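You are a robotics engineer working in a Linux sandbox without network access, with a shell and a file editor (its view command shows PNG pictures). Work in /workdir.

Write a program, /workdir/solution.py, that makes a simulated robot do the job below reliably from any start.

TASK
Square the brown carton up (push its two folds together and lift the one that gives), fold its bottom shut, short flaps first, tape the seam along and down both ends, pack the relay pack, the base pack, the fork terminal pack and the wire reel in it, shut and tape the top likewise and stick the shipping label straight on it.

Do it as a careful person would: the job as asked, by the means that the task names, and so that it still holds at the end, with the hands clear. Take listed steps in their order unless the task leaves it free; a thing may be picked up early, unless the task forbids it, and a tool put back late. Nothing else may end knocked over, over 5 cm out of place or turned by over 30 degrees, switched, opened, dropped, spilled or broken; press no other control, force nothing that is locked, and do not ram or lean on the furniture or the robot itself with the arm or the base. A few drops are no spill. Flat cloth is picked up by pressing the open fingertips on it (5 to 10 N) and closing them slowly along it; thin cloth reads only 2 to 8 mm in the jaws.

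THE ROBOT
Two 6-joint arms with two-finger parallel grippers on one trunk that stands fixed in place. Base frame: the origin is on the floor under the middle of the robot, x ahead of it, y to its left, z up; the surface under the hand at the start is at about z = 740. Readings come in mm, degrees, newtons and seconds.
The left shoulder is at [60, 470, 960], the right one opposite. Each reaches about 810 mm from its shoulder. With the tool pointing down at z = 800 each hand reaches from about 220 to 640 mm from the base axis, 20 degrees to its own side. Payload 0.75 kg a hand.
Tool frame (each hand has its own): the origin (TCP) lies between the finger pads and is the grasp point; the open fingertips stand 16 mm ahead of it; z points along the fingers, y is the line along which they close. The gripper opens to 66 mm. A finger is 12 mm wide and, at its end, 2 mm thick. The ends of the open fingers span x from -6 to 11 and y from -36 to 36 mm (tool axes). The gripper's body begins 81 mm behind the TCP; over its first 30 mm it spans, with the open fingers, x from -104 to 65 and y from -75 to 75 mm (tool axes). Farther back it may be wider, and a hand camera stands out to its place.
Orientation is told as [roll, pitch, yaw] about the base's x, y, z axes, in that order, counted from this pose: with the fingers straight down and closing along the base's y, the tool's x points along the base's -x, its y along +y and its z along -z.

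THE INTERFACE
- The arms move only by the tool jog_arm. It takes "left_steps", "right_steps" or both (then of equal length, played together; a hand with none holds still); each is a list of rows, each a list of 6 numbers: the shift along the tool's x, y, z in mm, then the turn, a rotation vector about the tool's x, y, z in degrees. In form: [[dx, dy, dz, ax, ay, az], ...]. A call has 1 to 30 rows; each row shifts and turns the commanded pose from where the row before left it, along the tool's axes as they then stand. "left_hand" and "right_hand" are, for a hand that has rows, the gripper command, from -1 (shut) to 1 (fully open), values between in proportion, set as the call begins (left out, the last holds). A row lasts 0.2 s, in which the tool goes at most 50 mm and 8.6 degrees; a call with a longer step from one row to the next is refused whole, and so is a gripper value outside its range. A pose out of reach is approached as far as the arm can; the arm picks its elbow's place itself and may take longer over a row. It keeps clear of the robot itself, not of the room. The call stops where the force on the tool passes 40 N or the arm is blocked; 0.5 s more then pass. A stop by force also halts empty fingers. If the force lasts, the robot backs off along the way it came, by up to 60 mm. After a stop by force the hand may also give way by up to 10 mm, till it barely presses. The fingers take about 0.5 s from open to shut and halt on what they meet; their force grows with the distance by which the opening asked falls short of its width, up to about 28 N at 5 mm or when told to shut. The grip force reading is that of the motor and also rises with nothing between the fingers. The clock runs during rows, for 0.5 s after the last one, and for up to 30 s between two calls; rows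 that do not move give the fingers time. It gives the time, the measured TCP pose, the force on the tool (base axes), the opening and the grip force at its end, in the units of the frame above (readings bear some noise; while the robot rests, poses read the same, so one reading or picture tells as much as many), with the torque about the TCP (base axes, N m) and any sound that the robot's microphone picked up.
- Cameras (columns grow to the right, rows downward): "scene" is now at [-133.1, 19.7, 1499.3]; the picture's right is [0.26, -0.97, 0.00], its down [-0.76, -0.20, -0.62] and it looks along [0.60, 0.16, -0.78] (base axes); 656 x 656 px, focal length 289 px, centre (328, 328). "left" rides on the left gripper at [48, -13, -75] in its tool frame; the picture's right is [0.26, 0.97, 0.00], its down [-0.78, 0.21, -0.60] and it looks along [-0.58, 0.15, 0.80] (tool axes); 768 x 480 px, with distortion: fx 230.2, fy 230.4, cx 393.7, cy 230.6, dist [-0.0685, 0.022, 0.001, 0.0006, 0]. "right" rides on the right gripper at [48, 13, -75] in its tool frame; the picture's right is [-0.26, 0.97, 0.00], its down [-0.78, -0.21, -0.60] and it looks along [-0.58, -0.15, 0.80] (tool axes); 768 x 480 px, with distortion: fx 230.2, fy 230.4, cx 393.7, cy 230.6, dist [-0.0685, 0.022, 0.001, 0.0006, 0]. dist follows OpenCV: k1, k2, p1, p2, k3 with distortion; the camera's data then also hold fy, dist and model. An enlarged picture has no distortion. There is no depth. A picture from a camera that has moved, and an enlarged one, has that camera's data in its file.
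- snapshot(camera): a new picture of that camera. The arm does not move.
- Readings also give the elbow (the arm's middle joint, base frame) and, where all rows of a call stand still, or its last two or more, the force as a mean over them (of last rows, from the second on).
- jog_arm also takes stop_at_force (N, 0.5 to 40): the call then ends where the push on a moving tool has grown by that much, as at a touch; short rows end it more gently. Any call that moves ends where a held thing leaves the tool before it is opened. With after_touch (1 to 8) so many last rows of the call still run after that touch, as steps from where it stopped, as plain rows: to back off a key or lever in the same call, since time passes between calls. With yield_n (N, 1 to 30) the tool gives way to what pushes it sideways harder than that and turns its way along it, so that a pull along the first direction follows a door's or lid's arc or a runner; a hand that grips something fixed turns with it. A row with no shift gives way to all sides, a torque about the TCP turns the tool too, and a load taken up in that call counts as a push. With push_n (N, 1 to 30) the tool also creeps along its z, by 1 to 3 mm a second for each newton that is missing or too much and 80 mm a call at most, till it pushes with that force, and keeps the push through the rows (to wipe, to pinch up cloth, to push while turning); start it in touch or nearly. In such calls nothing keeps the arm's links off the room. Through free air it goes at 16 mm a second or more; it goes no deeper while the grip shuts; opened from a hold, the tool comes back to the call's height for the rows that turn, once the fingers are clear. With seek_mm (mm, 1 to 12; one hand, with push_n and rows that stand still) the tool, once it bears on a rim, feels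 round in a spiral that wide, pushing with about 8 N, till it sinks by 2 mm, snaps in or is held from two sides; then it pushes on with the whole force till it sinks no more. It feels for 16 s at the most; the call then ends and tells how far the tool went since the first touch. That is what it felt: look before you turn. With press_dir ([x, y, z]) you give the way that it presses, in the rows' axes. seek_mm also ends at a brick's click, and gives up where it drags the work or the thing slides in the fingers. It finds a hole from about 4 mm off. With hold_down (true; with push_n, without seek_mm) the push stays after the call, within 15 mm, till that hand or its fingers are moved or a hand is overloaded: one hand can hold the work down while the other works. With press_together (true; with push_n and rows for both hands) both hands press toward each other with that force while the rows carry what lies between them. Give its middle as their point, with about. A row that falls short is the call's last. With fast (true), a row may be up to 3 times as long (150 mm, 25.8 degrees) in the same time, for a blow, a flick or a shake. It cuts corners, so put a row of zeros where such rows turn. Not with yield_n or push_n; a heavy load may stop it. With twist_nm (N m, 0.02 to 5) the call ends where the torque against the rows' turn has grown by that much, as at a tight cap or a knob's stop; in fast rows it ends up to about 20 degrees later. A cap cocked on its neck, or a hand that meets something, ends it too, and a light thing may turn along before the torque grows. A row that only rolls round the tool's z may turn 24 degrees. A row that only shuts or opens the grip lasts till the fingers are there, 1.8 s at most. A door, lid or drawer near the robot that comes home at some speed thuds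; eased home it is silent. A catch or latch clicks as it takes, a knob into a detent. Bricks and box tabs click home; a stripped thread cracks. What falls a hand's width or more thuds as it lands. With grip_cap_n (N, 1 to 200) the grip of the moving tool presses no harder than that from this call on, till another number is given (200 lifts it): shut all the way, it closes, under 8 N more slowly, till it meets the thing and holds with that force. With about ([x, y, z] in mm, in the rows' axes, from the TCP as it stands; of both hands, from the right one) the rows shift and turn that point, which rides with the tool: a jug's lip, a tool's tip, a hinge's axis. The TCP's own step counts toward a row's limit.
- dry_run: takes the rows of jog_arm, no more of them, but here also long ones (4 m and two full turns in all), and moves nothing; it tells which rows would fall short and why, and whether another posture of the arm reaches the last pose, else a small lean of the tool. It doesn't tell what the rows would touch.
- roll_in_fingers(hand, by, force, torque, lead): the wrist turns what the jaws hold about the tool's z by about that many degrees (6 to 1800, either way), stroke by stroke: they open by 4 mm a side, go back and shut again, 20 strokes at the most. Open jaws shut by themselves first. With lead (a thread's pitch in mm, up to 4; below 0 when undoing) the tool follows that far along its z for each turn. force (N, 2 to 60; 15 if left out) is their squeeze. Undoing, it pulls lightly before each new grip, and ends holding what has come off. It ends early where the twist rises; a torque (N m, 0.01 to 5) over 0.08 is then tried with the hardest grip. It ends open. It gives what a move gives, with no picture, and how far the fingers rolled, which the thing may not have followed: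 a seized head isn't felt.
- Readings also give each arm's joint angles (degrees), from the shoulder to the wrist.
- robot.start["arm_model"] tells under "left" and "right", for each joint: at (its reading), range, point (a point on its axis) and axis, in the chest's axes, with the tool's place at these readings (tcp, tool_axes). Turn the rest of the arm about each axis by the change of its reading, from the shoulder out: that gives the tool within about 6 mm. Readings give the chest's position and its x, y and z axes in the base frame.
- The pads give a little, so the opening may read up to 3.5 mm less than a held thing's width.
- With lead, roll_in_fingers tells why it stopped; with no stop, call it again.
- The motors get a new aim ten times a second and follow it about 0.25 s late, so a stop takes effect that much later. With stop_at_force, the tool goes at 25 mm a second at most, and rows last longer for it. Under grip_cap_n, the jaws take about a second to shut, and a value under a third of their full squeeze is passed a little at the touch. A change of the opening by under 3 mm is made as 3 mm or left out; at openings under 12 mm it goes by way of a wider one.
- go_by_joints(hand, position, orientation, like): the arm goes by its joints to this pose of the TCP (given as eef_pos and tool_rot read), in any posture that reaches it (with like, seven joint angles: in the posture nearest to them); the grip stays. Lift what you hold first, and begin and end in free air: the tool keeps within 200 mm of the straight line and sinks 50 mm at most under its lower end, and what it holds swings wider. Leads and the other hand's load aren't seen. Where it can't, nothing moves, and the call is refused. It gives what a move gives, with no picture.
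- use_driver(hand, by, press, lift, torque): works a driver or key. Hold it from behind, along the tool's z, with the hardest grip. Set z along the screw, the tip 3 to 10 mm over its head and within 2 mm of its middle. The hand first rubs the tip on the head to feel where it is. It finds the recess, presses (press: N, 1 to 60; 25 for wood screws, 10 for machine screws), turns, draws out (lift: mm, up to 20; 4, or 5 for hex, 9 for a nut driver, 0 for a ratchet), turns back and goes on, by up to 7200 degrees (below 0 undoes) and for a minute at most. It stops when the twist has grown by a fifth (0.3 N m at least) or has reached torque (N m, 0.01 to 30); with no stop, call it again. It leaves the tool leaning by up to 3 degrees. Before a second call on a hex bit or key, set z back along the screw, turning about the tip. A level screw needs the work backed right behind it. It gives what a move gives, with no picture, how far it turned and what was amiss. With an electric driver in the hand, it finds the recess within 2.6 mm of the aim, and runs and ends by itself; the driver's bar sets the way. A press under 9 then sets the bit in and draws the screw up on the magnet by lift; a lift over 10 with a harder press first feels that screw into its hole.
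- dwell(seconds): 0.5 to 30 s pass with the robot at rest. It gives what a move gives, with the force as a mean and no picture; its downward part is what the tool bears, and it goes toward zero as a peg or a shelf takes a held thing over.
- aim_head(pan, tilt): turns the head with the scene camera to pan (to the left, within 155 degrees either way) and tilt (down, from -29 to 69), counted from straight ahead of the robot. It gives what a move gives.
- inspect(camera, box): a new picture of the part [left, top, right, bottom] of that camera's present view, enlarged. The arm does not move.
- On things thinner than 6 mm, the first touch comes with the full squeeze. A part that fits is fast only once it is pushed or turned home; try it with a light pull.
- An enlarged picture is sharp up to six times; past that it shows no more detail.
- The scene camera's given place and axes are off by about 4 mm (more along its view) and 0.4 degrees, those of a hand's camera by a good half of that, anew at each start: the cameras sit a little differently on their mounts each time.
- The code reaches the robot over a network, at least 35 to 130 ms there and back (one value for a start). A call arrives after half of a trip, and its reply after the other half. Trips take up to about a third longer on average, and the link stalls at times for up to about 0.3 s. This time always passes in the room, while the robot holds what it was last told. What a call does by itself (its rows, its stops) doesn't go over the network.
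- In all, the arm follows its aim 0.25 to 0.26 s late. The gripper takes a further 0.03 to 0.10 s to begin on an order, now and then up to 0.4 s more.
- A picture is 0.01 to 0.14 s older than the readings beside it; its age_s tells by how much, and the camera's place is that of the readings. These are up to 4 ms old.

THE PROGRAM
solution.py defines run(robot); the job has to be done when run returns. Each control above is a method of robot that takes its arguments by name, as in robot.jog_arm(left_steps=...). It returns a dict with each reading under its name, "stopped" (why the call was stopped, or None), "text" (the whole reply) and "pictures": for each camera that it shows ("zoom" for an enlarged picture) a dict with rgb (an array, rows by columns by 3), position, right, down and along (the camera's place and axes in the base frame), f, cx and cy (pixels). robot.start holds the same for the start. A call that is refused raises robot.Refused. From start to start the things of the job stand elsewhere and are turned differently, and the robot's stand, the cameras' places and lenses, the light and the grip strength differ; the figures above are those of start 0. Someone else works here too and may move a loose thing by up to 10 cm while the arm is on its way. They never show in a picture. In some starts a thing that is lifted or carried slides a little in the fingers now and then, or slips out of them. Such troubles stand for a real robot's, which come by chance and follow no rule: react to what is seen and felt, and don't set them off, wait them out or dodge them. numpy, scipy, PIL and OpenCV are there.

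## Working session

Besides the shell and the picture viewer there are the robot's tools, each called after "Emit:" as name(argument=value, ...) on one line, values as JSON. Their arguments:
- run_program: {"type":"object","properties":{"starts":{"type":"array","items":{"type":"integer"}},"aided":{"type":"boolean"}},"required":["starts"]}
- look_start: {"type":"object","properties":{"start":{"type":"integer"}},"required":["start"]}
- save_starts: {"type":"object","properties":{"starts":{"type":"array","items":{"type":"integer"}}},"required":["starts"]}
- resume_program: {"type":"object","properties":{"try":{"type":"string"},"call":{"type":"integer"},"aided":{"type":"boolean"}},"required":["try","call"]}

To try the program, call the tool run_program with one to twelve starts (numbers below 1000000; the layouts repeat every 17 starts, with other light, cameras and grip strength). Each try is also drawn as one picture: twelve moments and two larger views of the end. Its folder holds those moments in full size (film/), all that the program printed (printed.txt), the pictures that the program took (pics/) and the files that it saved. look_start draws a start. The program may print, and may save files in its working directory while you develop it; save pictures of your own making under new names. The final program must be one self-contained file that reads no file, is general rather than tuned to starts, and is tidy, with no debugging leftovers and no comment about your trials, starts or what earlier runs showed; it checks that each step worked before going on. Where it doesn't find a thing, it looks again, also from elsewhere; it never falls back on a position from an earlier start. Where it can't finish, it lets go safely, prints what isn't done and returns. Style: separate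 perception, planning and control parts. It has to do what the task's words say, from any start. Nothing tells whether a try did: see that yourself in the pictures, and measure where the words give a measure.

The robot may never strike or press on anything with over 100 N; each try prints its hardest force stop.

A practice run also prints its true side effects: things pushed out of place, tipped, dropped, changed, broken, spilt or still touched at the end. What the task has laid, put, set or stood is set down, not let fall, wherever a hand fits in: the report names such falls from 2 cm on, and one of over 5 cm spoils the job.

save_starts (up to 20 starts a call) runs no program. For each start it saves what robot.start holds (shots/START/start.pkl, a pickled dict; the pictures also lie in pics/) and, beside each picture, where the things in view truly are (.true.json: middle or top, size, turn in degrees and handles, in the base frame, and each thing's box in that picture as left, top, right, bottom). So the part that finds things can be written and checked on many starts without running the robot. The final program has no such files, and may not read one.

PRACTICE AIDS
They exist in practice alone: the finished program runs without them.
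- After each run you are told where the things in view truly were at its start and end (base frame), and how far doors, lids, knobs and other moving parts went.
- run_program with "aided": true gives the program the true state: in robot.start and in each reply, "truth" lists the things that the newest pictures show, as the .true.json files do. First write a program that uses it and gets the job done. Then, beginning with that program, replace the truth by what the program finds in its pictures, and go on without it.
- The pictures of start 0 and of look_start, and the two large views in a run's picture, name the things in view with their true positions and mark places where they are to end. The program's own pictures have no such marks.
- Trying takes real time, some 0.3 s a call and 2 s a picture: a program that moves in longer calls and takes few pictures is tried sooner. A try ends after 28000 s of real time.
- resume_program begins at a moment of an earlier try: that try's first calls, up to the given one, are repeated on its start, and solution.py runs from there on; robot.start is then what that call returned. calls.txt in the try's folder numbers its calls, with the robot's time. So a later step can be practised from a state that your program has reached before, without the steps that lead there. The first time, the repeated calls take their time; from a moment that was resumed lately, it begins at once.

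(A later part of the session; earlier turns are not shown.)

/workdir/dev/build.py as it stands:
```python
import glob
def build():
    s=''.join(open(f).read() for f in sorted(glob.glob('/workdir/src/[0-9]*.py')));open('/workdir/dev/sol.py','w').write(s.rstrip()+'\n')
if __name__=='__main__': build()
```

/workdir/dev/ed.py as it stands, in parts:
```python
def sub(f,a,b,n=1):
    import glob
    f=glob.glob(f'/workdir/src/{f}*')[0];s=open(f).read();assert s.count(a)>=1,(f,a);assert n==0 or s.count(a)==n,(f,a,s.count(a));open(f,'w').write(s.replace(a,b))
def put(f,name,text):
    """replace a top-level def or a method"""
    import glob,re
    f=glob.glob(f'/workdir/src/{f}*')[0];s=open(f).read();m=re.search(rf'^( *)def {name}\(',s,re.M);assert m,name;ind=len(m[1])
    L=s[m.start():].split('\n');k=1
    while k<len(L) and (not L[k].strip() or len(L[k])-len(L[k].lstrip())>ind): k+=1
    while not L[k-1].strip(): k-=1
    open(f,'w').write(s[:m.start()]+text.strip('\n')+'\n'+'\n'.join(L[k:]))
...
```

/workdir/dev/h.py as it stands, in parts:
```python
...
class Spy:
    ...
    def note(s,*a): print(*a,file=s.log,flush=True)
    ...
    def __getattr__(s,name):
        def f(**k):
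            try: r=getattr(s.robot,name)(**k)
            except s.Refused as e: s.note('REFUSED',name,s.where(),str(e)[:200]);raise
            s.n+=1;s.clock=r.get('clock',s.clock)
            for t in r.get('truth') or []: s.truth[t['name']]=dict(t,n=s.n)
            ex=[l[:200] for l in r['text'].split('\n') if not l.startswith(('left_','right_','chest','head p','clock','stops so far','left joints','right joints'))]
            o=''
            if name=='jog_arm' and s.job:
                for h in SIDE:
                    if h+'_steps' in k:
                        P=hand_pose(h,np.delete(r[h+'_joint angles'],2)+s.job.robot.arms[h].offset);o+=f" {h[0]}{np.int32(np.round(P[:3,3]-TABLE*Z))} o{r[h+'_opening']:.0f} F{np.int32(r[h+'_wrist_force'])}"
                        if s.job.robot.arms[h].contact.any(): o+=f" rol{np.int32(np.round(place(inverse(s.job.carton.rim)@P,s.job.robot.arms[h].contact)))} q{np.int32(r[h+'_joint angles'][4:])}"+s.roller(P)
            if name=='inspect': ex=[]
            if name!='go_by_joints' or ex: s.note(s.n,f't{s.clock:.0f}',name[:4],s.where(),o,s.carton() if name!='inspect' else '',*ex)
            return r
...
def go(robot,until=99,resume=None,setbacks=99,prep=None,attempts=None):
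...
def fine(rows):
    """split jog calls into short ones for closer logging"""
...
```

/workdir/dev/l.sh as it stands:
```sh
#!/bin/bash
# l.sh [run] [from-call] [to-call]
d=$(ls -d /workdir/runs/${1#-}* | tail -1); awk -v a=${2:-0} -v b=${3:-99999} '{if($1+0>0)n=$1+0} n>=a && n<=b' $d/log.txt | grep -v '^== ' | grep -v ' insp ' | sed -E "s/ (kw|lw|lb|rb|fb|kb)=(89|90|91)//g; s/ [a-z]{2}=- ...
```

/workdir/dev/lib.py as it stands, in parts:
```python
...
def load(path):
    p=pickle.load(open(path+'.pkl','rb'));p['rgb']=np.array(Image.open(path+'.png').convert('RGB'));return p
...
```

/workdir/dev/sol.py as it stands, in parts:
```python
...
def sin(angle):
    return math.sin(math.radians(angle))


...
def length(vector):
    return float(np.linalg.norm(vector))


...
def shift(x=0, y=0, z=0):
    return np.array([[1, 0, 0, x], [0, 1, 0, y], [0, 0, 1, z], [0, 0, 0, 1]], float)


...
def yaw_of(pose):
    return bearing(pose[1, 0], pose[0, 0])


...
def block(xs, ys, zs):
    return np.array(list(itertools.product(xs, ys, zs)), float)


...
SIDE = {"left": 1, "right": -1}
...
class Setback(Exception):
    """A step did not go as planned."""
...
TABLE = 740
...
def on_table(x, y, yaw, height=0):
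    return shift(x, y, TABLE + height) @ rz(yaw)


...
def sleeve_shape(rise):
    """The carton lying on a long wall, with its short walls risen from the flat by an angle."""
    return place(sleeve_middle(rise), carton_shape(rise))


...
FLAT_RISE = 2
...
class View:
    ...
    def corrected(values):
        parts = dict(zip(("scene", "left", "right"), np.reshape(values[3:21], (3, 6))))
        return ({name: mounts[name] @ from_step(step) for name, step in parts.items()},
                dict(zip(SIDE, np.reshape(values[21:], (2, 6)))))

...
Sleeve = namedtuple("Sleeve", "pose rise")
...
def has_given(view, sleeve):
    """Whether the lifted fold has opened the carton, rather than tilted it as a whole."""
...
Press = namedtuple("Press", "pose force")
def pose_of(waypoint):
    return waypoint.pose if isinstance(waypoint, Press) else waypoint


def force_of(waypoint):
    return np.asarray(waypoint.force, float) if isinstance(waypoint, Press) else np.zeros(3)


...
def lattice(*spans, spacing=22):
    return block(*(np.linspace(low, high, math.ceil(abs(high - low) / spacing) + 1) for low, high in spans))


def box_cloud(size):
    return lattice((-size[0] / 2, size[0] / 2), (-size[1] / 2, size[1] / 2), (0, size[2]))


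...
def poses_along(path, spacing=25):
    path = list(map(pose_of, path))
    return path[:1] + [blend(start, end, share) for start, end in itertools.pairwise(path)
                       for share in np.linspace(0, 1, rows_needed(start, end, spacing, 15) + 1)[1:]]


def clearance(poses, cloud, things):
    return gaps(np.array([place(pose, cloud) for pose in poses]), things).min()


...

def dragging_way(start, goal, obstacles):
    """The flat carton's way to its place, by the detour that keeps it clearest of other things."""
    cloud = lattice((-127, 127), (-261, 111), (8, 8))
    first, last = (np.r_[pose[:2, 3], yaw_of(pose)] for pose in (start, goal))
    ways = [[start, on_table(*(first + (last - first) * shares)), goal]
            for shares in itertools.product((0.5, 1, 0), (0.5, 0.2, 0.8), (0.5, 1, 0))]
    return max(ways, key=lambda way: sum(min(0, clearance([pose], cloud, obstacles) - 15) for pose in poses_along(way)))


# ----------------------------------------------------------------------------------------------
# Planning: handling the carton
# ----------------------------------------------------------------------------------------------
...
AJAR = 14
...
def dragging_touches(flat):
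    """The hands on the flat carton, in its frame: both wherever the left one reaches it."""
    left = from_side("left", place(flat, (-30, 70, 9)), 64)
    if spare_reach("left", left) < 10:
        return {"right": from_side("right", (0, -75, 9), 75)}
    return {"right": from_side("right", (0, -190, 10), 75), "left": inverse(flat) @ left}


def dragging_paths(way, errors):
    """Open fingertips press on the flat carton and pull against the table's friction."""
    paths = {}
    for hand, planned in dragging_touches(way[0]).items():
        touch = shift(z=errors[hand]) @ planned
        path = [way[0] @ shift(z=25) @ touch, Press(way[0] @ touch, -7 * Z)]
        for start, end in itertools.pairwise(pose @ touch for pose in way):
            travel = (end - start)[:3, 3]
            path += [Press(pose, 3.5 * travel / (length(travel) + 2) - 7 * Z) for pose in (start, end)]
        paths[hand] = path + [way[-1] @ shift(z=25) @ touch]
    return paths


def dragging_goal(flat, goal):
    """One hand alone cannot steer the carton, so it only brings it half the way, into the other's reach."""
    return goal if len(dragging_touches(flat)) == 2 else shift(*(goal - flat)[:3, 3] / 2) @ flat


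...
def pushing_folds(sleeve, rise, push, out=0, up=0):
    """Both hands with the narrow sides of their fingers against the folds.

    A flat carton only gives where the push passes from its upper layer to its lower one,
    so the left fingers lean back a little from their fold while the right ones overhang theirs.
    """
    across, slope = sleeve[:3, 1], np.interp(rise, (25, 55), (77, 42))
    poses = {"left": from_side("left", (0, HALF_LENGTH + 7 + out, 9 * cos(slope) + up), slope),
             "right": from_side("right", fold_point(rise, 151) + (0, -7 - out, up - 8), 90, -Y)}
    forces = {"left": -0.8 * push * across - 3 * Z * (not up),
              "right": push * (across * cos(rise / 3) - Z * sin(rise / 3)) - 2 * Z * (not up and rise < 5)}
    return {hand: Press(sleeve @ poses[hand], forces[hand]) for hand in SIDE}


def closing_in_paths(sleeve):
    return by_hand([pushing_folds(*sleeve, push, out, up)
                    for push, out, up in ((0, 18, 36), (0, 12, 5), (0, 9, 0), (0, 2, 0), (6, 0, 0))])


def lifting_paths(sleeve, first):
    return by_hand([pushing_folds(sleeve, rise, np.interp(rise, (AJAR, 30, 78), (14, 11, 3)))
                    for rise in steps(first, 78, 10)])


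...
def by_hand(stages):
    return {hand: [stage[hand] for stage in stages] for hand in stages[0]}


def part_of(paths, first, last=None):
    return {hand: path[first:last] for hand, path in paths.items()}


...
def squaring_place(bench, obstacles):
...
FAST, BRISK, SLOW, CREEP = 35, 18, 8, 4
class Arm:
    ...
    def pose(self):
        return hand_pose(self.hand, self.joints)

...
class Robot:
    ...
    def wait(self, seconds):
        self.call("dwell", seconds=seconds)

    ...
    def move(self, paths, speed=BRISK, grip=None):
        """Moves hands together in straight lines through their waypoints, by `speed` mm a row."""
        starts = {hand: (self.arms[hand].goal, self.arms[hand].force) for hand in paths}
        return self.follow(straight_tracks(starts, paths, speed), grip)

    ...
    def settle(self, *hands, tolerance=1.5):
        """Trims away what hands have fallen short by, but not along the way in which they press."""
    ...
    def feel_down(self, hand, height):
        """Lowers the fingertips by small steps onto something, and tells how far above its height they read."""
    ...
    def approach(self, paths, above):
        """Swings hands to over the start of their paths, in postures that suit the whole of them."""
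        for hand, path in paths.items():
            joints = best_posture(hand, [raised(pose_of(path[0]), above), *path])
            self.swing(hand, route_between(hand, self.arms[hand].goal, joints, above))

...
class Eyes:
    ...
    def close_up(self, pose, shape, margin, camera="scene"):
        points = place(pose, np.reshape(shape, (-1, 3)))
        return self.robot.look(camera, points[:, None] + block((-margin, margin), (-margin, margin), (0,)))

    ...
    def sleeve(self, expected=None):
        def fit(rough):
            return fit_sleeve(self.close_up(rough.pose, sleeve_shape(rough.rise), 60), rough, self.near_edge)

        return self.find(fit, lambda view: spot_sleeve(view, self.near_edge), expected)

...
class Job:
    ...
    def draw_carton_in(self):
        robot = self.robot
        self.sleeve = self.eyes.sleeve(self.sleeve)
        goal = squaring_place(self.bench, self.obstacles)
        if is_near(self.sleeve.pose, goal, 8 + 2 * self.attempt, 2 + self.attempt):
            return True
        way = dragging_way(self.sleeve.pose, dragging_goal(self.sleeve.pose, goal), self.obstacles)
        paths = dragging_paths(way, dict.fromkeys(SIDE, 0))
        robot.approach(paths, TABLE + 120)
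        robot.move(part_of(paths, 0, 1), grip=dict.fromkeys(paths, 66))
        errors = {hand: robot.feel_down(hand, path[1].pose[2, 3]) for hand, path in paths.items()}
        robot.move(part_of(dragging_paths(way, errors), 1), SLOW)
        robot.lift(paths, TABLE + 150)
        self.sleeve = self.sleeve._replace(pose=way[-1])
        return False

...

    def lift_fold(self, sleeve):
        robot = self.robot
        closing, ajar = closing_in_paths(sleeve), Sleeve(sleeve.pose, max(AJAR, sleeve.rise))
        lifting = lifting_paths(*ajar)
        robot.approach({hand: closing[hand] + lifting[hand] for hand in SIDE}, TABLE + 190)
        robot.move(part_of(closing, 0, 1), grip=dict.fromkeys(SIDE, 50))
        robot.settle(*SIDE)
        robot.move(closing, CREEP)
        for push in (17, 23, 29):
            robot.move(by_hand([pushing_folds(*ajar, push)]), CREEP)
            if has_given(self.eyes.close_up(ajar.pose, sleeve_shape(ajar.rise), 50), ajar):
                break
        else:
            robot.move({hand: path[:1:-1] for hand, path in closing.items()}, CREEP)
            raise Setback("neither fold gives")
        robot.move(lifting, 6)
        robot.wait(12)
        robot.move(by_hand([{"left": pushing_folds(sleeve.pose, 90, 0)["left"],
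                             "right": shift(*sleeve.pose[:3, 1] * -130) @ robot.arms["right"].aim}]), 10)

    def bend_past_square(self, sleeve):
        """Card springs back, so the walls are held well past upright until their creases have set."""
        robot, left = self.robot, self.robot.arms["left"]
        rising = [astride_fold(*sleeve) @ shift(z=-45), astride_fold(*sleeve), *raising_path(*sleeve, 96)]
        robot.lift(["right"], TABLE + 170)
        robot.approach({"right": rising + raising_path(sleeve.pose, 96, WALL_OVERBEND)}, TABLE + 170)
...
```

Emit:
resume_program(try="113_start213", call=168, aided=true)

```text
start 213: the program ran to its end; ended at 301 s after 1 calls; force stops 1, the hardest at 40 N; side effects: none; picture: runs/115_start213/film.png
truly, at the start (base frame, mm): brown carton middle [319.0, -131.0, 742.0], turned -85.0 degrees; relay pack middle [319.0, 125.0, 759.0], turned 112.0 degrees; brown carton inside top [275.0, -135.0, 818.0], turned -85.0 degrees; base pack middle [349.0, 268.0, 757.0], turned -25.0 degrees; fork terminal pack middle [437.0, 69.0, 755.0], turned -109.0 degrees; wire reel middle [583.0, -3.0, 758.0], turned -156.0 degrees; shipping label middle [556.0, 141.0, 815.0], turned -88.0 degrees; brown carton left wall middle [316.0, -96.0, 748.0], turned to 2.0 degrees (shut 90.0, open 0.0); brown carton left top flap middle [400.0, -88.0, 748.0], turned to 0.0 degrees (shut 90.0, open 0.0); brown carton front top flap middle [407.0, -122.0, 742.0], turned to 0.0 degrees (shut 90.0, open 0.0); brown carton left bottom flap middle [231.0, -104.0, 748.0], turned to 0.0 degrees (shut 90.0, open 0.0); brown carton front bottom flap middle [231.0, -139.0, 742.0], turned to 0.0 degrees (shut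 90.0, open 0.0); brown carton back wall middle [333.0, -280.0, 751.0], turned to 178.0 degrees (shut 90.0, open 0.0); brown carton back top flap middle [422.0, -271.0, 751.0], turned to 0.0 degrees (shut 90.0, open 0.0); brown carton back bottom flap middle [245.0, -288.0, 751.0], turned to 0.0 degrees (shut 90.0, open 0.0); label feeder middle [582.0, 142.0, 777.0], turned -88.0 degrees
truly, at the end (base frame, mm): brown carton middle [338.0, -6.0, 742.0], turned -92.0 degrees; relay pack middle [340.0, 381.0, 759.0], turned 90.0 degrees; brown carton inside top [293.0, -5.0, 818.0], turned -92.0 degrees; base pack middle [279.0, 316.0, 757.0], turned -90.0 degrees; fork terminal pack middle [407.0, 319.0, 755.0], turned -90.0 degrees; wire reel middle [476.0, 322.0, 758.0], turned -126.0 degrees; shipping label middle [556.0, 141.0, 815.0], turned -88.0 degrees; brown carton left wall middle [339.0, 29.0, 748.0], turned to 2.0 degrees (shut 90.0, open 0.0); brown carton right wall middle [333.0, -191.0, 744.0], turned to 2.0 degrees (shut 90.0, open 0.0); brown carton left bottom flap middle [254.0, 31.0, 748.0], turned to 0.4 degrees (shut 90.0, open 0.0); brown carton left top flap middle [424.0, 27.0, 748.0], turned to 0.0 degrees (shut 90.0, open 0.0); brown carton back wall middle [334.0, -156.0, 751.0], turned to 178.0 degrees (shut 90.0, open 0.0); brown carton right bottom flap middle [248.0, -189.0, 744.0], turned to 0.0 degrees (shut 90.0, open 0.0); brown carton front bottom flap middle [249.0, -4.0, 742.0], turned to 0.0 degrees (shut 90.0, open 0.0); brown carton front top flap middle [427.0, -9.0, 742.0], turned to 0.0 degrees (shut 90.0, open 0.0); brown carton back top flap middle [423.0, -158.0, 751.0], turned to 0.0 degrees (shut 90.0, open 0.0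)
truly, parts that move: brown carton left wall turns from 90 (shut) to 0 (open) degrees: 2 at the start, 2 to 2 on the way, 2 at the end; brown carton left top flap turns from 90 (shut) to 0 (open) degrees: 0 at the start, 0 to 0 on the way, 0 at the end; brown carton front top flap turns from 90 (shut) to 0 (open) degrees: 0 at the start, 0 to 0 on the way, 0 at the end; brown carton left bottom flap turns from 90 (shut) to 0 (open) degrees: 0 at the start, 0 to 0.4 on the way, 0.4 at the end; brown carton front bottom flap turns from 90 (shut) to 0 (open) degrees: 0 at the start, 0 to 0 on the way, 0 at the end; brown carton back wall turns from 90 (shut) to 0 (open) degrees: 178 at the start, 178 to 178 on the way, 178 at the end; brown carton back top flap turns from 90 (shut) to 0 (open) degrees: 0 at the start, 0 to 0 on the way, 0 at the end; brown carton back bottom flap turns from 90 (shut) to 0 (open) degrees: 0 at the start, 0 to 0 on the way, 0 at the end
clock: 300.8
left_eef_pos: [341.7, 123.6, 758.4]
left_tool_rot: [-2.2, -12.7, -88.8]
left_wrist_force: [1.4, -1.8, 0.9]
left_moment: [0.02, -0.28, 0.12]
left_opening: 49.7
left_grasp_force: 0.0
left_joint angles: [46.3, 33.9, 0.0, 104.0, 17.8, 35.5, -56.7]
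right_eef_pos: [334.3, -282.5, 755.7]
right_tool_rot: [-2.0, 0.9, 89.9]
right_wrist_force: [-4.6, 0.7, 4.0]
right_moment: [0.03, -0.22, -0.12]
right_opening: 49.2
right_grasp_force: 0.0
right_joint angles: [35.5, 23.3, 0.0, 125.6, -3.9, 30.2, -51.2]
left joints allow a turn about the tool's z of: [120.0, -230.0]
right joints allow a turn about the tool's z of: [220.0, -120.0]
stops so far: 1, the hardest at 40 N
stopped in row 16 (right hand): the force on the tool passed its limit at 40 N (the readings are from after the stop); the commanded pose is now the measured one
left [341. 120.   3.]
right [ 335. -283.   -1.]
```

Emit:
resume_program(try="113_start206", call=172, aided=true)

```text
start 206: the program ran to its end; ended at 294 s after 1 calls; force stops 0; side effects: spares carton back top is still touched; picture: runs/116_start206/film.png
truly, at the start (base frame, mm): brown carton middle [450.0, -225.0, 742.0], turned -90.0 degrees; relay pack middle [348.0, -65.0, 759.0], turned -176.0 degrees; brown carton inside top [405.0, -225.0, 818.0], turned -90.0 degrees; base pack middle [324.0, 39.0, 757.0], turned 8.0 degrees; fork terminal pack middle [480.0, 166.0, 755.0], turned 121.0 degrees; wire reel middle [430.0, 78.0, 758.0], turned 77.0 degrees; shipping label middle [580.0, 10.0, 815.0], turned -90.0 degrees; brown carton left bottom flap middle [365.0, -190.0, 748.0], turned to 0.0 degrees (shut 90.0, open 0.0); brown carton front bottom flap middle [361.0, -225.0, 742.0], turned to 0.0 degrees (shut 90.0, open 0.0); brown carton left wall middle [450.0, -190.0, 748.0], turned to 2.0 degrees (shut 90.0, open 0.0); brown carton back bottom flap middle [361.0, -375.0, 751.0], turned to 0.0 degrees (shut 90.0, open 0.0); brown carton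 back wall middle [450.0, -375.0, 751.0], turned to 178.0 degrees (shut 90.0, open 0.0); brown carton left top flap middle [535.0, -190.0, 748.0], turned to 0.0 degrees (shut 90.0, open 0.0); label feeder middle [606.0, 10.0, 777.0], turned -90.0 degrees; brown carton front top flap middle [539.0, -225.0, 742.0], turned to 0.0 degrees (shut 90.0, open 0.0); brown carton back top flap middle [539.0, -375.0, 751.0], turned to 0.0 degrees (shut 90.0, open 0.0)
truly, at the end (base frame, mm): brown carton middle [192.0, 117.0, 736.0], turned -39.0 degrees; relay pack middle [544.0, 289.0, 759.0], turned -89.0 degrees; brown carton inside top [159.0, 82.0, 810.0], turned -39.0 degrees; base pack middle [451.0, 283.0, 757.0], turned 91.0 degrees; fork terminal pack middle [307.0, 285.0, 755.0], turned 91.0 degrees; wire reel middle [380.0, 276.0, 758.0], turned 76.0 degrees; shipping label middle [580.0, 10.0, 815.0], turned -90.0 degrees; brown carton back top flap middle [363.0, 91.0, 757.0], turned to 0.5 degrees (shut 90.0, open 0.0); brown carton right top flap middle [389.0, 66.0, 752.0], turned to -0.1 degrees (shut 90.0, open 0.0); brown carton back wall middle [307.0, 22.0, 753.0], turned to 178.0 degrees (shut 90.0, open 0.0); brown carton right wall middle [335.0, 0.0, 749.0], turned to 2.0 degrees (shut 90.0, open 0.0); brown carton front top flap middle [248.0, 186.0, 740.0], turned to 0.0 degrees (shut 90.0, open 0.0); brown carton back bottom flap middle [252.0, -47.0, 749.0], turned to 0.0 degrees (shut 90.0, open 0.0); brown carton right bottom flap middle [282.0, -66.0, 745.0], turned to 0.0 degrees (shut 90.0, open 0.0); brown carton left top flap middle [218.0, 205.0, 744.0], turned to 0.4 degrees (shut 90.0, open 0.0); brown carton left wall middle [164.0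, 139.0, 740.0], turned to 2.0 degrees (shut 90.0, open 0.0)
truly, parts that move: brown carton left bottom flap turns from 90 (shut) to 0 (open) degrees: 0 at the start, 0 to 0.4 on the way, 0.4 at the end; brown carton front bottom flap turns from 90 (shut) to 0 (open) degrees: 0 at the start, -0.1 to 0 on the way, -0.1 at the end; brown carton left wall turns from 90 (shut) to 0 (open) degrees: 2 at the start, 2 to 2 on the way, 2 at the end; brown carton back bottom flap turns from 90 (shut) to 0 (open) degrees: 0 at the start, 0 to 0 on the way, 0 at the end; brown carton back wall turns from 90 (shut) to 0 (open) degrees: 178 at the start, 178 to 178 on the way, 178 at the end; brown carton left top flap turns from 90 (shut) to 0 (open) degrees: 0 at the start, -0.5 to 0.4 on the way, 0.4 at the end; brown carton front top flap turns from 90 (shut) to 0 (open) degrees: 0 at the start, 0 to 0.9 on the way, 0 at the end; brown carton back top flap turns from 90 (shut) to 0 (open) degrees: 0 at the start, 0 to 0.5 on the way, 0.5 at the end
clock: 294.2
left_eef_pos: [346.0, 90.3, 774.6]
left_tool_rot: [-3.7, -21.0, -63.8]
left_wrist_force: [3.7, -4.1, -5.9]
left_moment: [-0.05, -0.1, -0.02]
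left_opening: 65.9
left_grasp_force: 0.0
left_joint angles: [49.4, 31.7, 0.0, 106.4, 21.7, 24.0, -33.6]
right_eef_pos: [373.8, -196.7, 778.2]
right_tool_rot: [1.2, -15.3, 87.6]
right_wrist_force: [-0.4, -0.3, -6.0]
right_moment: [0.04, -0.09, 0.01]
right_opening: 65.9
right_grasp_force: 0.0
right_joint angles: [34.9, 27.4, 0.0, 112.2, 23.2, 34.3, -71.4]
left joints allow a turn about the tool's z of: [140.0, -210.0]
right joints allow a turn about the tool's z of: [240.0, -100.0]
left [347.  85.  19.]
right [ 374. -193.   22.]
```

```bash
cd /workdir && python3 - <<'E'
s=open('dev/h.py').read()
s=s.replace("""o{r[h+'_opening']:.0f}"
""","""o{r[h+'_opening']:.0f} F{np.int32(r[h+'_wrist_force'])}"
""")
open('dev/h.py','w').write(s)
E
cat > solution.py <<'E'
import sys;sys.path.insert(0,'/workdir/dev')
import h
def prep(job,spy):
    h.fine(2)(job,spy)
    def stop(*a): raise h.Halt
    h.sol.has_given=stop
    spy.note('offsets',*[a.offset for a in job.robot.arms.values()])
def run(robot): h.go(robot,until=3,resume=('114_start213',173),prep=prep,setbacks=0)
E
cat src/40_planning.py | sed -n 60,136p
```

```text
            if joint_margin(joints) < min(5, joint_margin(starts[hand][0])):
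                raise Setback(f"a joint of the {hand} arm would reach its end")
            tracks[hand].append((joints, forces[hand][0] * (1 - share) + forces[hand][1] * share))
    return smoothed(tracks)


def sweeping_track(hand, start, end, point):
    """The wrist's joints turn evenly, also through the stretched wrist, while a point of the hand goes straight."""
    ends = [place(hand_pose(hand, joints), point) for joints in (start, end)]
    rows = math.ceil(max(np.abs(end - start).max() / 5, length(ends[1] - ends[0]) / 25)) + 2
    track = []
    for joints, wanted in zip(np.linspace(start, end, rows), np.linspace(*ends, rows)):
        for _ in range(8):
            levers, miss = lever_arms(hand, joints, point)[:3], wanted - place(hand_pose(hand, joints), point)
            joints[:3] += np.degrees(np.linalg.solve(levers @ levers.T + 0.002 * np.eye(3), levers @ miss / 1000))
        track.append((joints, np.zeros(3)))
    return smoothed({hand: track})


def split_long_rows(paths):
    """Divides rows that are longer than the robot allows, for all hands alike."""
    result = {hand: path[:1] for hand, path in paths.items()}
    for row in range(1, max(map(len, paths.values()))):
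        parts = max(rows_needed(path[row - 1], path[row], 49, 8.5) for path in paths.values())
        for hand, path in paths.items():
            result[hand] += [blend(path[row - 1], path[row], (part + 1) / parts) for part in range(parts)]
    return result


def path_margin(hand, joints, path):
    """How near the joints come to their ends on a path that is begun in a posture."""
    margin = joint_margin(joints)
    for start, end in itertools.pairwise(map(pose_of, path)):
        rows = rows_needed(start, end, 30, 10)
        for row in range(rows):
            joints = nearest_posture(hand, blend(start, end, (row + 1) / rows), joints)
            margin = min(margin, joint_margin(joints))
    return margin


def best_posture(hand, path):
    return max(postures(hand, pose_of(path[0])), key=lambda joints: min(15, path_margin(hand, joints, path)))


def route_by_parking(start, end):
    """A route that turns the wrist only in the parked place."""
    route = [start, np.r_[PARKED[:3], start[3:]], np.r_[PARKED[:3], end[3:]], end]
    return [joints for before, joints in itertools.pairwise(route) if length(joints - before) > 0.1]


def route_between(hand, start, end, above):
    """A route in the joints that keeps the hand up."""
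    heights = [lowest_point(hand_pose(hand, joints)) for joints in np.linspace(start, end, 16)]
    if min(heights) > min(above, heights[0], heights[-1]) - 10 and start[4] * end[4] > 0 and abs(end - start)[3] < 130:
        return [end]
    return route_by_parking(start, end)


def viewing_postures(hand, mount, target, count):
    """Postures, as unlike each other as may be, in which a hand's camera sees a point past the fingers."""
    sight = mount[:3, :3] @ (0, -sin(20), cos(20))
    eye = inverse(pointing(mount[:3, 3], sight, X))
    options = []
    for x, y, z, roll in itertools.product((220, 330, 440), (20, 170, 320), (1000, 1130), range(0, 360, 30)):
        position = np.array([x, y * SIDE[hand], z])
        pose = pointing(position, target - position, -X) @ rz(roll) @ eye
        body = place(pose, HAND_BODY)
        if 10 < spare_reach(hand, pose) < 300 and body[:, 2].min() > 900 and body[:, 0].max() < 540:
            options += [joints for joints in postures(hand, pose)
                        if joint_margin(joints) > 15 and abs(joints[4]) > 20 and 290 < length(target - position) < 620]
    chosen = [min(options, key=lambda joints: length(joints - PARKED))]
    weights = np.array([3, 2, 2, 1, 1, 1])
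    while len(chosen) < count:
        chosen.append(max(options, key=lambda joints: min(length((joints - other) * weights) for other in chosen)))
    return sorted(chosen, key=lambda joints: (joints[4] < 0, joints[3]))
```

Emit:
resume_program(try="114_start213", call=173, aided=true)

```text
start 213: the program ran to its end; ended at 364 s after 23 calls; force stops 1, the hardest at 40 N; side effects: none; picture: runs/117_start213/film.png
truly, at the start (base frame, mm): brown carton middle [319.0, -131.0, 742.0], turned -85.0 degrees; relay pack middle [319.0, 125.0, 759.0], turned 112.0 degrees; brown carton inside top [275.0, -135.0, 818.0], turned -85.0 degrees; base pack middle [349.0, 268.0, 757.0], turned -25.0 degrees; fork terminal pack middle [437.0, 69.0, 755.0], turned -109.0 degrees; wire reel middle [583.0, -3.0, 758.0], turned -156.0 degrees; shipping label middle [556.0, 141.0, 815.0], turned -88.0 degrees; brown carton left wall middle [316.0, -96.0, 748.0], turned to 2.0 degrees (shut 90.0, open 0.0); brown carton left top flap middle [400.0, -88.0, 748.0], turned to 0.0 degrees (shut 90.0, open 0.0); brown carton front top flap middle [407.0, -122.0, 742.0], turned to 0.0 degrees (shut 90.0, open 0.0); brown carton left bottom flap middle [231.0, -104.0, 748.0], turned to 0.0 degrees (shut 90.0, open 0.0); brown carton front bottom flap middle [231.0, -139.0, 742.0], turned to 0.0 degrees (shut 90.0, open 0.0); brown carton back wall middle [333.0, -280.0, 751.0], turned to 178.0 degrees (shut 90.0, open 0.0); brown carton back top flap middle [422.0, -271.0, 751.0], turned to 0.0 degrees (shut 90.0, open 0.0); brown carton back bottom flap middle [245.0, -288.0, 751.0], turned to 0.0 degrees (shut 90.0, open 0.0); label feeder middle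 [582.0, 142.0, 777.0], turned -88.0 degrees
truly, at the end (base frame, mm): brown carton middle [337.0, -14.0, 742.0], turned -91.0 degrees; relay pack middle [339.0, 386.0, 759.0], turned 90.0 degrees; brown carton inside top [293.0, -13.0, 819.0], turned -91.0 degrees; base pack middle [274.0, 316.0, 757.0], turned -90.0 degrees; fork terminal pack middle [407.0, 318.0, 755.0], turned -90.0 degrees; wire reel middle [478.0, 322.0, 758.0], turned -126.0 degrees; shipping label middle [556.0, 141.0, 815.0], turned -88.0 degrees; brown carton left wall middle [338.0, 21.0, 748.0], turned to 2.0 degrees (shut 90.0, open 0.0); brown carton right wall middle [333.0, -199.0, 744.0], turned to 2.0 degrees (shut 90.0, open 0.0); brown carton left bottom flap middle [253.0, 23.0, 748.0], turned to 0.4 degrees (shut 90.0, open 0.0); brown carton left top flap middle [423.0, 19.0, 748.0], turned to 0.0 degrees (shut 90.0, open 0.0); brown carton back wall middle [334.0, -164.0, 751.0], turned to 178.0 degrees (shut 90.0, open 0.0); brown carton right bottom flap middle [248.0, -197.0, 744.0], turned to 0.0 degrees (shut 90.0, open 0.0); brown carton front bottom flap middle [249.0, -12.0, 742.0], turned to -0.0 degrees (shut 90.0, open 0.0); brown carton back top flap middle [423.0, -166.0, 751.0], turned to 0.0 degrees (shut 90.0, open 0.0); brown carton front top flap middle [426.0, -16.0, 742.0], turned to 0.0 degrees (shut 90.0, open 0.0)
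truly, parts that move: brown carton left wall turns from 90 (shut) to 0 (open) degrees: 2 at the start, 2 to 2 on the way, 2 at the end; brown carton left top flap turns from 90 (shut) to 0 (open) degrees: 0 at the start, 0 to 0 on the way, 0 at the end; brown carton front top flap turns from 90 (shut) to 0 (open) degrees: 0 at the start, 0 to 0 on the way, 0 at the end; brown carton left bottom flap turns from 90 (shut) to 0 (open) degrees: 0 at the start, 0 to 0.4 on the way, 0.4 at the end; brown carton front bottom flap turns from 90 (shut) to 0 (open) degrees: 0 at the start, 0 to 0 on the way, -0 at the end; brown carton back wall turns from 90 (shut) to 0 (open) degrees: 178 at the start, 178 to 178 on the way, 178 at the end; brown carton back top flap turns from 90 (shut) to 0 (open) degrees: 0 at the start, 0 to 0 on the way, 0 at the end; brown carton back bottom flap turns from 90 (shut) to 0 (open) degrees: 0 at the start, 0 to 0 on the way, 0 at the end
setback 196 a hand was stopped on its way square_up:2041 lift_fold:2055 move:1697
GAVE UP squaring the carton up 
3:173, end 196 17s
```

```bash
cd /workdir && bash dev/l.sh 117
```

```text
offsets [ 1.1  0.3 -0.1 -1.7 -1.2  1.1] [-1.5 -0.6 -0.5  3.5  3.3 -0.6]
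   fit lying carton [335.7  -8.8  -1.    2. ] 0.58 0.98
177 t345 jog_ lift_fold:2053  l[338 127 159] o50 F[ 0 -1  3] r[ 330 -294  156] o50 F[0 1 3] C[337 -10 742] y-91 t0
178 t346 jog_ lift_fold:2053  l[338 127 126] o50 F[ 0 -1  3] r[ 330 -293  123] o50 F[0 3 2] C[337 -10 742] y-91 t0
179 t347 jog_ lift_fold:2053  l[337 128  90] o50 F[ 0 -1  3] r[ 332 -293   89] o50 F[0 1 4] C[337 -10 742] y-91 t0
180 t348 jog_ lift_fold:2053  l[339 127  53] o50 F[0 0 4] r[ 332 -294   54] o50 F[0 1 3] C[337 -10 742] y-91 t0
181 t349 jog_ lift_fold:2053  l[339 126  38] o50 F[ 0 -1  3] r[ 331 -294   36] o50 F[0 2 2] C[337 -10 742] y-91 t0
182 t350 jog_ lift_fold:2053  l[339 127  37] o50 F[-1  2 -1] r[ 332 -295   35] o50 F[ 1  0 -1] C[337 -10 742] y-91 t0
183 t351 jog_ lift_fold:2054  l[339 126  38] o50 F[ 6 -6 -5] r[ 332 -295   37] o50 F[ 7  3 -4] C[337 -10 742] y-91 t0
184 t352 jog_ lift_fold:2054  l[339 125  38] o50 F[ 3 -2 -1] r[ 331 -296   37] o50 F[-1  0  0] C[337 -10 742] y-91 t0
185 t352 jog_ lift_fold:2054  l[337 127  37] o50 F[ 7 -5 -5] C[337 -10 742] y-91 t0
186 t353 jog_ lift_fold:2054  l[337 127  37] o50 F[ 0  0 -2] C[337 -10 742] y-91 t0
187 t354 jog_ lift_fold:2054  l[337 127  38] o50 F[-3  2 -2] r[ 331 -295   36] o50 F[-3 -2  2] C[337 -10 742] y-91 t0
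188 t355 jog_ lift_fold:2054  l[339 126  39] o50 F[ 4 -3 -1] r[ 331 -294   36] o50 F[ 0  1 -1] C[337 -10 742] y-91 t0
189 t356 jog_ lift_fold:2055  l[338 124  35] o50 F[-4  5  3] r[ 333 -293   33] o50 F[ 1 -1  4] C[337 -10 742] y-91 t0
190 t357 jog_ lift_fold:2055  l[337 122  28] o50 F[-4  5  2] r[ 331 -292   25] o50 F[-2 -3  3] C[337 -10 742] y-91 t0
191 t358 jog_ lift_fold:2055  l[337 122  21] o50 F[-6  5  3] r[ 331 -292   16] o50 F[-4 -4  3] C[337 -10 742] y-91 t0
192 t359 jog_ lift_fold:2055  l[338 120  13] o50 F[-3  3  2] r[ 331 -291    8] o50 F[-4 -4  4] C[337 -10 742] y-91 t0
193 t360 jog_ lift_fold:2055  l[336 120   4] o50 F[-3  6  3] r[ 331 -290    4] o49 F[-5 -6 10] C[337 -10 742] y-91 t0
194 t361 jog_ lift_fold:2055  l[336 118   0] o50 F[-5  7  3] r[ 332 -290    3] o48 F[-10 -12  23] C[337 -10 742] y-91 t0
195 t362 jog_ lift_fold:2055  l[332 104   2] o50 F[-2  4  2] r[ 332 -289    4] o48 F[-10 -19  28] C[337 -10 742] y-91 t0
196 t364 jog_ lift_fold:2055  l[329  97   3] o50 F[ 0 -1  0] r[ 331 -289    4] o50 F[-5 -1  3] C[337 -14 742] y-91 t0 stopped in row 2 (right hand): the force on the tool passed its limit at
SETBACK a hand was stopped on its way
```

```bash
cd /workdir && cat dev/ed.py; sed -n 1,58p src/40_planning.py; grep -n "FLAT_RISE\|FLAT_CARTON" src/*.py | cut -c1-170
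```

```text
def sub(f,a,b,n=1):
    import glob
    f=glob.glob(f'/workdir/src/{f}*')[0];s=open(f).read();assert s.count(a)>=1,(f,a);assert n==0 or s.count(a)==n,(f,a,s.count(a));open(f,'w').write(s.replace(a,b))
def put(f,name,text):
    """replace a top-level def or a method"""
    import glob,re
    f=glob.glob(f'/workdir/src/{f}*')[0];s=open(f).read();m=re.search(rf'^( *)def {name}\(',s,re.M);assert m,name;ind=len(m[1])
    L=s[m.start():].split('\n');k=1
    while k<len(L) and (not L[k].strip() or len(L[k])-len(L[k].lstrip())>ind): k+=1
    while not L[k-1].strip(): k-=1
    open(f,'w').write(s[:m.start()]+text.strip('\n')+'\n'+'\n'.join(L[k:]))
def add(f,text,method=False):
    import glob
    f=glob.glob(f'/workdir/src/{f}*')[0];s=open(f).read().rstrip('\n');open(f,'w').write(s+('\n\n' if method else '\n\n\n')+text.strip('\n')+'\n\n\n')
# ----------------------------------------------------------------------------------------------
# Planning: motion
# ----------------------------------------------------------------------------------------------

Press = namedtuple("Press", "pose force")


def pose_of(waypoint):
    return waypoint.pose if isinstance(waypoint, Press) else waypoint


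def force_of(waypoint):
    return np.asarray(waypoint.force, float) if isinstance(waypoint, Press) else np.zeros(3)


def lowest_point(pose):
    return place(pose, HAND_BODY)[:, 2].min()


def raised(pose, height):
    return shift(z=max(0, height - lowest_point(pose))) @ pose


def rows_needed(start, end, speed, turn):
    step = step_between(start, end)
    return max(1, math.ceil(length(step[:3]) / speed), math.ceil(length(step[3:]) / turn))


def padded(paths):
    most = max(map(len, paths.values()))
    return {hand: list(path) + [path[-1]] * (most - len(path)) for hand, path in paths.items()}


def smoothed(tracks):
    """Splits rows in which a joint goes far, eases into the end and drops the starting point."""
    result = {hand: [] for hand in tracks}
    count = max(map(len, tracks.values()))
    for row in range(1, count):
        widest = max(np.abs(track[row][0] - track[row - 1][0]).max() for track in tracks.values())
        shares = np.linspace(0, 1, math.ceil(widest / 12 + 1e-6) + 1)
        if row == count - 1:
            shares = np.insert(shares, -1, 1 - 0.3 * shares[1])
        for hand, track in tracks.items():
            result[hand] += [tuple(before + (after - before) * share
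                                   for before, after in zip(track[row - 1], track[row])) for share in shares[1:]]
    return result


def straight_tracks(starts, paths, speed):
    """Joint angles and forces, row by row, that take hands straight from waypoint to waypoint."""
    tracks = {hand: [start] for hand, start in starts.items()}
    for waypoints in zip(*padded(paths).values()):
        legs = {hand: (hand_pose(hand, tracks[hand][-1][0]), within_reach(hand, pose_of(waypoint)))
                for hand, waypoint in zip(paths, waypoints)}
        forces = {hand: (tracks[hand][-1][1], force_of(waypoint)) for hand, waypoint in zip(paths, waypoints)}
        rows = max(*(rows_needed(*leg, speed, min(7, 2 + speed / 3)) for leg in legs.values()),
                   *(math.ceil(length(after - before) / 3) for before, after in forces.values()))
        for hand, share in itertools.product(paths, np.arange(1, rows + 1) / rows):
src/20_models.py:89:FLAT_RISE = 2
src/20_models.py:90:FLAT_CARTON = sleeve_shape(FLAT_RISE)
src/30_perception.py:219:        return view.pixels(place(on_table(*values[:3]), FLAT_CARTON), carrier @ true_mounts[name])
src/35_finding.py:143:               for rise in (FLAT_RISE, 30, 60, 90) for yaw in range(-60, 61, 12)]
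src/35_finding.py:159:    tilt = (sleeve.rise - FLAT_RISE) * HALF_WIDTH / (HALF_WIDTH + HALF_LENGTH)
src/35_finding.py:160:    shapes = sleeve_shape(sleeve.rise), place(shift(y=HALF_LENGTH) @ rx(-tilt) @ shift(y=-HALF_LENGTH), FLAT_CARTON)
src/48_places.py:43:    hands = swept(hand_poses(closing_in_paths(Sleeve(ORIGIN, FLAT_RISE)), lifting_paths(ORIGIN, 40), coming), 100)
src/55_eyes.py:60:        bench = find_bench(self.overview(), place(sleeve.pose, FLAT_CARTON))
```

```bash
cd /workdir && python3 - <<'E'
import sys;sys.path.insert(0,'dev')
from ed import *
sub('40','''def rows_needed(''','''def corrected(paths, errors):
    """Paths that allow for how much too high each hand was felt to read."""
    return {hand: [Press(shift(z=errors[hand]) @ pose_of(waypoint), force_of(waypoint)) for waypoint in path]
            for hand, path in paths.items()}


def rows_needed(''')
put('44','dragging_paths','''def dragging_paths(way):
    """Open fingertips press on the flat carton and pull against the table's friction."""
    paths = {}
    for hand, touch in dragging_touches(way[0]).items():
        path = [way[0] @ shift(z=25) @ touch, Press(way[0] @ touch, -7 * Z)]
        for start, end in itertools.pairwise(pose @ touch for pose in way):
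            travel = (end - start)[:3, 3]
            path += [Press(pose, 3.5 * travel / (length(travel) + 2) - 7 * Z) for pose in (start, end)]
        paths[hand] = path + [way[-1] @ shift(z=25) @ touch]
    return paths
''')
put('44','dragging_goal','''def dragging_goal(flat, goal, obstacles):
    """One hand alone cannot steer the carton, so it only brings it to a roomy place within the other's reach."""
    if len(dragging_touches(flat)) == 2:
        return goal
    stops = [shift(*(goal - flat)[:3, 3] * (share, 0.5, 0)) @ flat for share in (0.5, 0.75, 1)]
    return max(stops, key=lambda stop: min(35, clearance([stop], FLAT_CLOUD, obstacles)))
''')
put('42','dragging_way','''def dragging_way(start, goal, obstacles):
    """The flat carton's way to its place, by the detour that keeps it clearest of other things."""
    def cost(way):
        tightness = [max(0, 20 - clearance([pose], FLAT_CLOUD, obstacles)) for pose in poses_along(way, 10)]
        return np.square(tightness).sum() + len(tightness)

    first, last = (np.r_[pose[:2, 3], yaw_of(pose)] for pose in (start, goal))
    detours = [first + (last - first) * shares - retreat
               for retreat in ((0, 0, 0), (15, 50, 0)) for shares in block((0.5, 1, 0), (0.5, 0.2, 0.8), (0.5, 1, 0))]
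    return min(([start, on_table(*detour), goal] for detour in detours), key=cost)
''')
sub('42','''def box_cloud(size):''','''FLAT_CLOUD = lattice((-127, 127), (-261, 111), (8, 8), spacing=12)


def box_cloud(size):''')
sub('44',''' - Z * sin(rise / 3)) - 2 * Z * (not up and rise < 5)}''',''' - Z * sin(rise / 3))}''')
sub('60','''        way = dragging_way(self.sleeve.pose, dragging_goal(self.sleeve.pose, goal), self.obstacles)
        paths = dragging_paths(way, dict.fromkeys(SIDE, 0))
''','''        way = dragging_way(self.sleeve.pose, dragging_goal(self.sleeve.pose, goal, self.obstacles), self.obstacles)
        paths = dragging_paths(way)
''')
sub('60','part_of(dragging_paths(way, errors), 1)','part_of(corrected(paths, errors), 1)')
put('60','lift_fold','''    def lift_fold(self, sleeve):
        """Fingertips that bear hard on the table would stick there, so its height is felt first."""
        robot = self.robot
        closing, ajar = closing_in_paths(sleeve), Sleeve(sleeve.pose, max(AJAR, sleeve.rise))
        lifting, flat = lifting_paths(*ajar), closing_in_paths(Sleeve(sleeve.pose, FLAT_RISE))
        robot.approach({hand: flat[hand][:1] + closing[hand] + lifting[hand] for hand in SIDE}, TABLE + 190)
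        robot.move(part_of(flat, 0, 1), grip=dict.fromkeys(SIDE, 50))
        robot.settle(*SIDE)
        errors = {hand: robot.feel_down(hand, path[-1].pose[2, 3]) for hand, path in flat.items()}
        closing, lifting = corrected(closing, errors), corrected(lifting, errors)
        robot.move(part_of(closing, 0, 1), SLOW)
        robot.settle(*SIDE)
        robot.move(closing, CREEP)
        for push in (17, 23, 29):
            robot.move(corrected(by_hand([pushing_folds(*ajar, push)]), errors), CREEP)
            if has_given(self.eyes.close_up(ajar.pose, sleeve_shape(ajar.rise), 50), ajar):
                break
        else:
            robot.move({hand: path[:1:-1] for hand, path in closing.items()}, CREEP)
            raise Setback("neither fold gives")
        robot.move(lifting, 6)
        robot.wait(12)
        robot.move({"left": [Press(lifting["left"][-1].pose, -3 * Z)],
                    "right": [shift(*sleeve.pose[:3, 1] * -130) @ robot.arms["right"].aim]}, 10)
''')
E
python3 dev/build.py; python3 dev/lint.py; cat > /tmp/t.py <<'E'
import sys,pickle,time;sys.path.insert(0,'/workdir/dev')
from sol import *
np.set_printoptions(precision=0,suppress=True)
job=pickle.load(open('/workdir/runs/114_start206/ck_138.pkl','rb'))[0]
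goal=squaring_place(job.bench,job.obstacles);f=lambda p:np.r_[p[:2,3],yaw_of(p)]
for st in (job.sleeve.pose,on_table(418,-125,0),on_table(416,-115,-19),on_table(430,-125,-8)):
    t=time.time();w=dragging_way(st,dragging_goal(st,goal,job.obstacles),job.obstacles)
    print(*map(f,w),np.array([clearance([p],FLAT_CLOUD,job.obstacles) for p in poses_along(w,15)]),round(time.time()-t,1))
E
python3 /tmp/t.py
```

```text
2402 lines
[ 453. -230.   -0.] [ 368. -192.   -0.] [ 383. -120.   -0.] [54. 58. 53. 48. 45. 47. 52. 56. 43. 30. 21. 18. 15.] 0.9
[ 418. -125.    0.] [ 368. -118.    0.] [383. -10.   0.] [-8. -7.  5. 18. 30. 28. 27. 25. 23. 21. 19. 17. 15.] 0.8
[ 416. -115.  -19.] [ 368. -144.    0.] [383. -10.   0.] [-8. -5.  5. 10. 30. 29. 27. 25. 24. 22. 20. 19. 17. 15.] 0.8
[ 430. -125.   -8.] [ 368. -152.   -4.] [383. -10.   0.] [-8. -8.  4.  9. 15. 28. 22. 21. 21. 20. 19. 19. 18. 18. 17. 15.] 1.2
```

```bash
cd /workdir && timeout 560 python3 dev/fake.py 2 4 6 8 9 11 12 14 16 2>&1 | tail -12; cat > solution.py <<'E'
import sys;sys.path.insert(0,'/workdir/dev')
import h
def run(robot): h.go(robot,setbacks=5)
E
```

```text
2 
4 
6 
8 
9 
11 
12 
14 
16 
```

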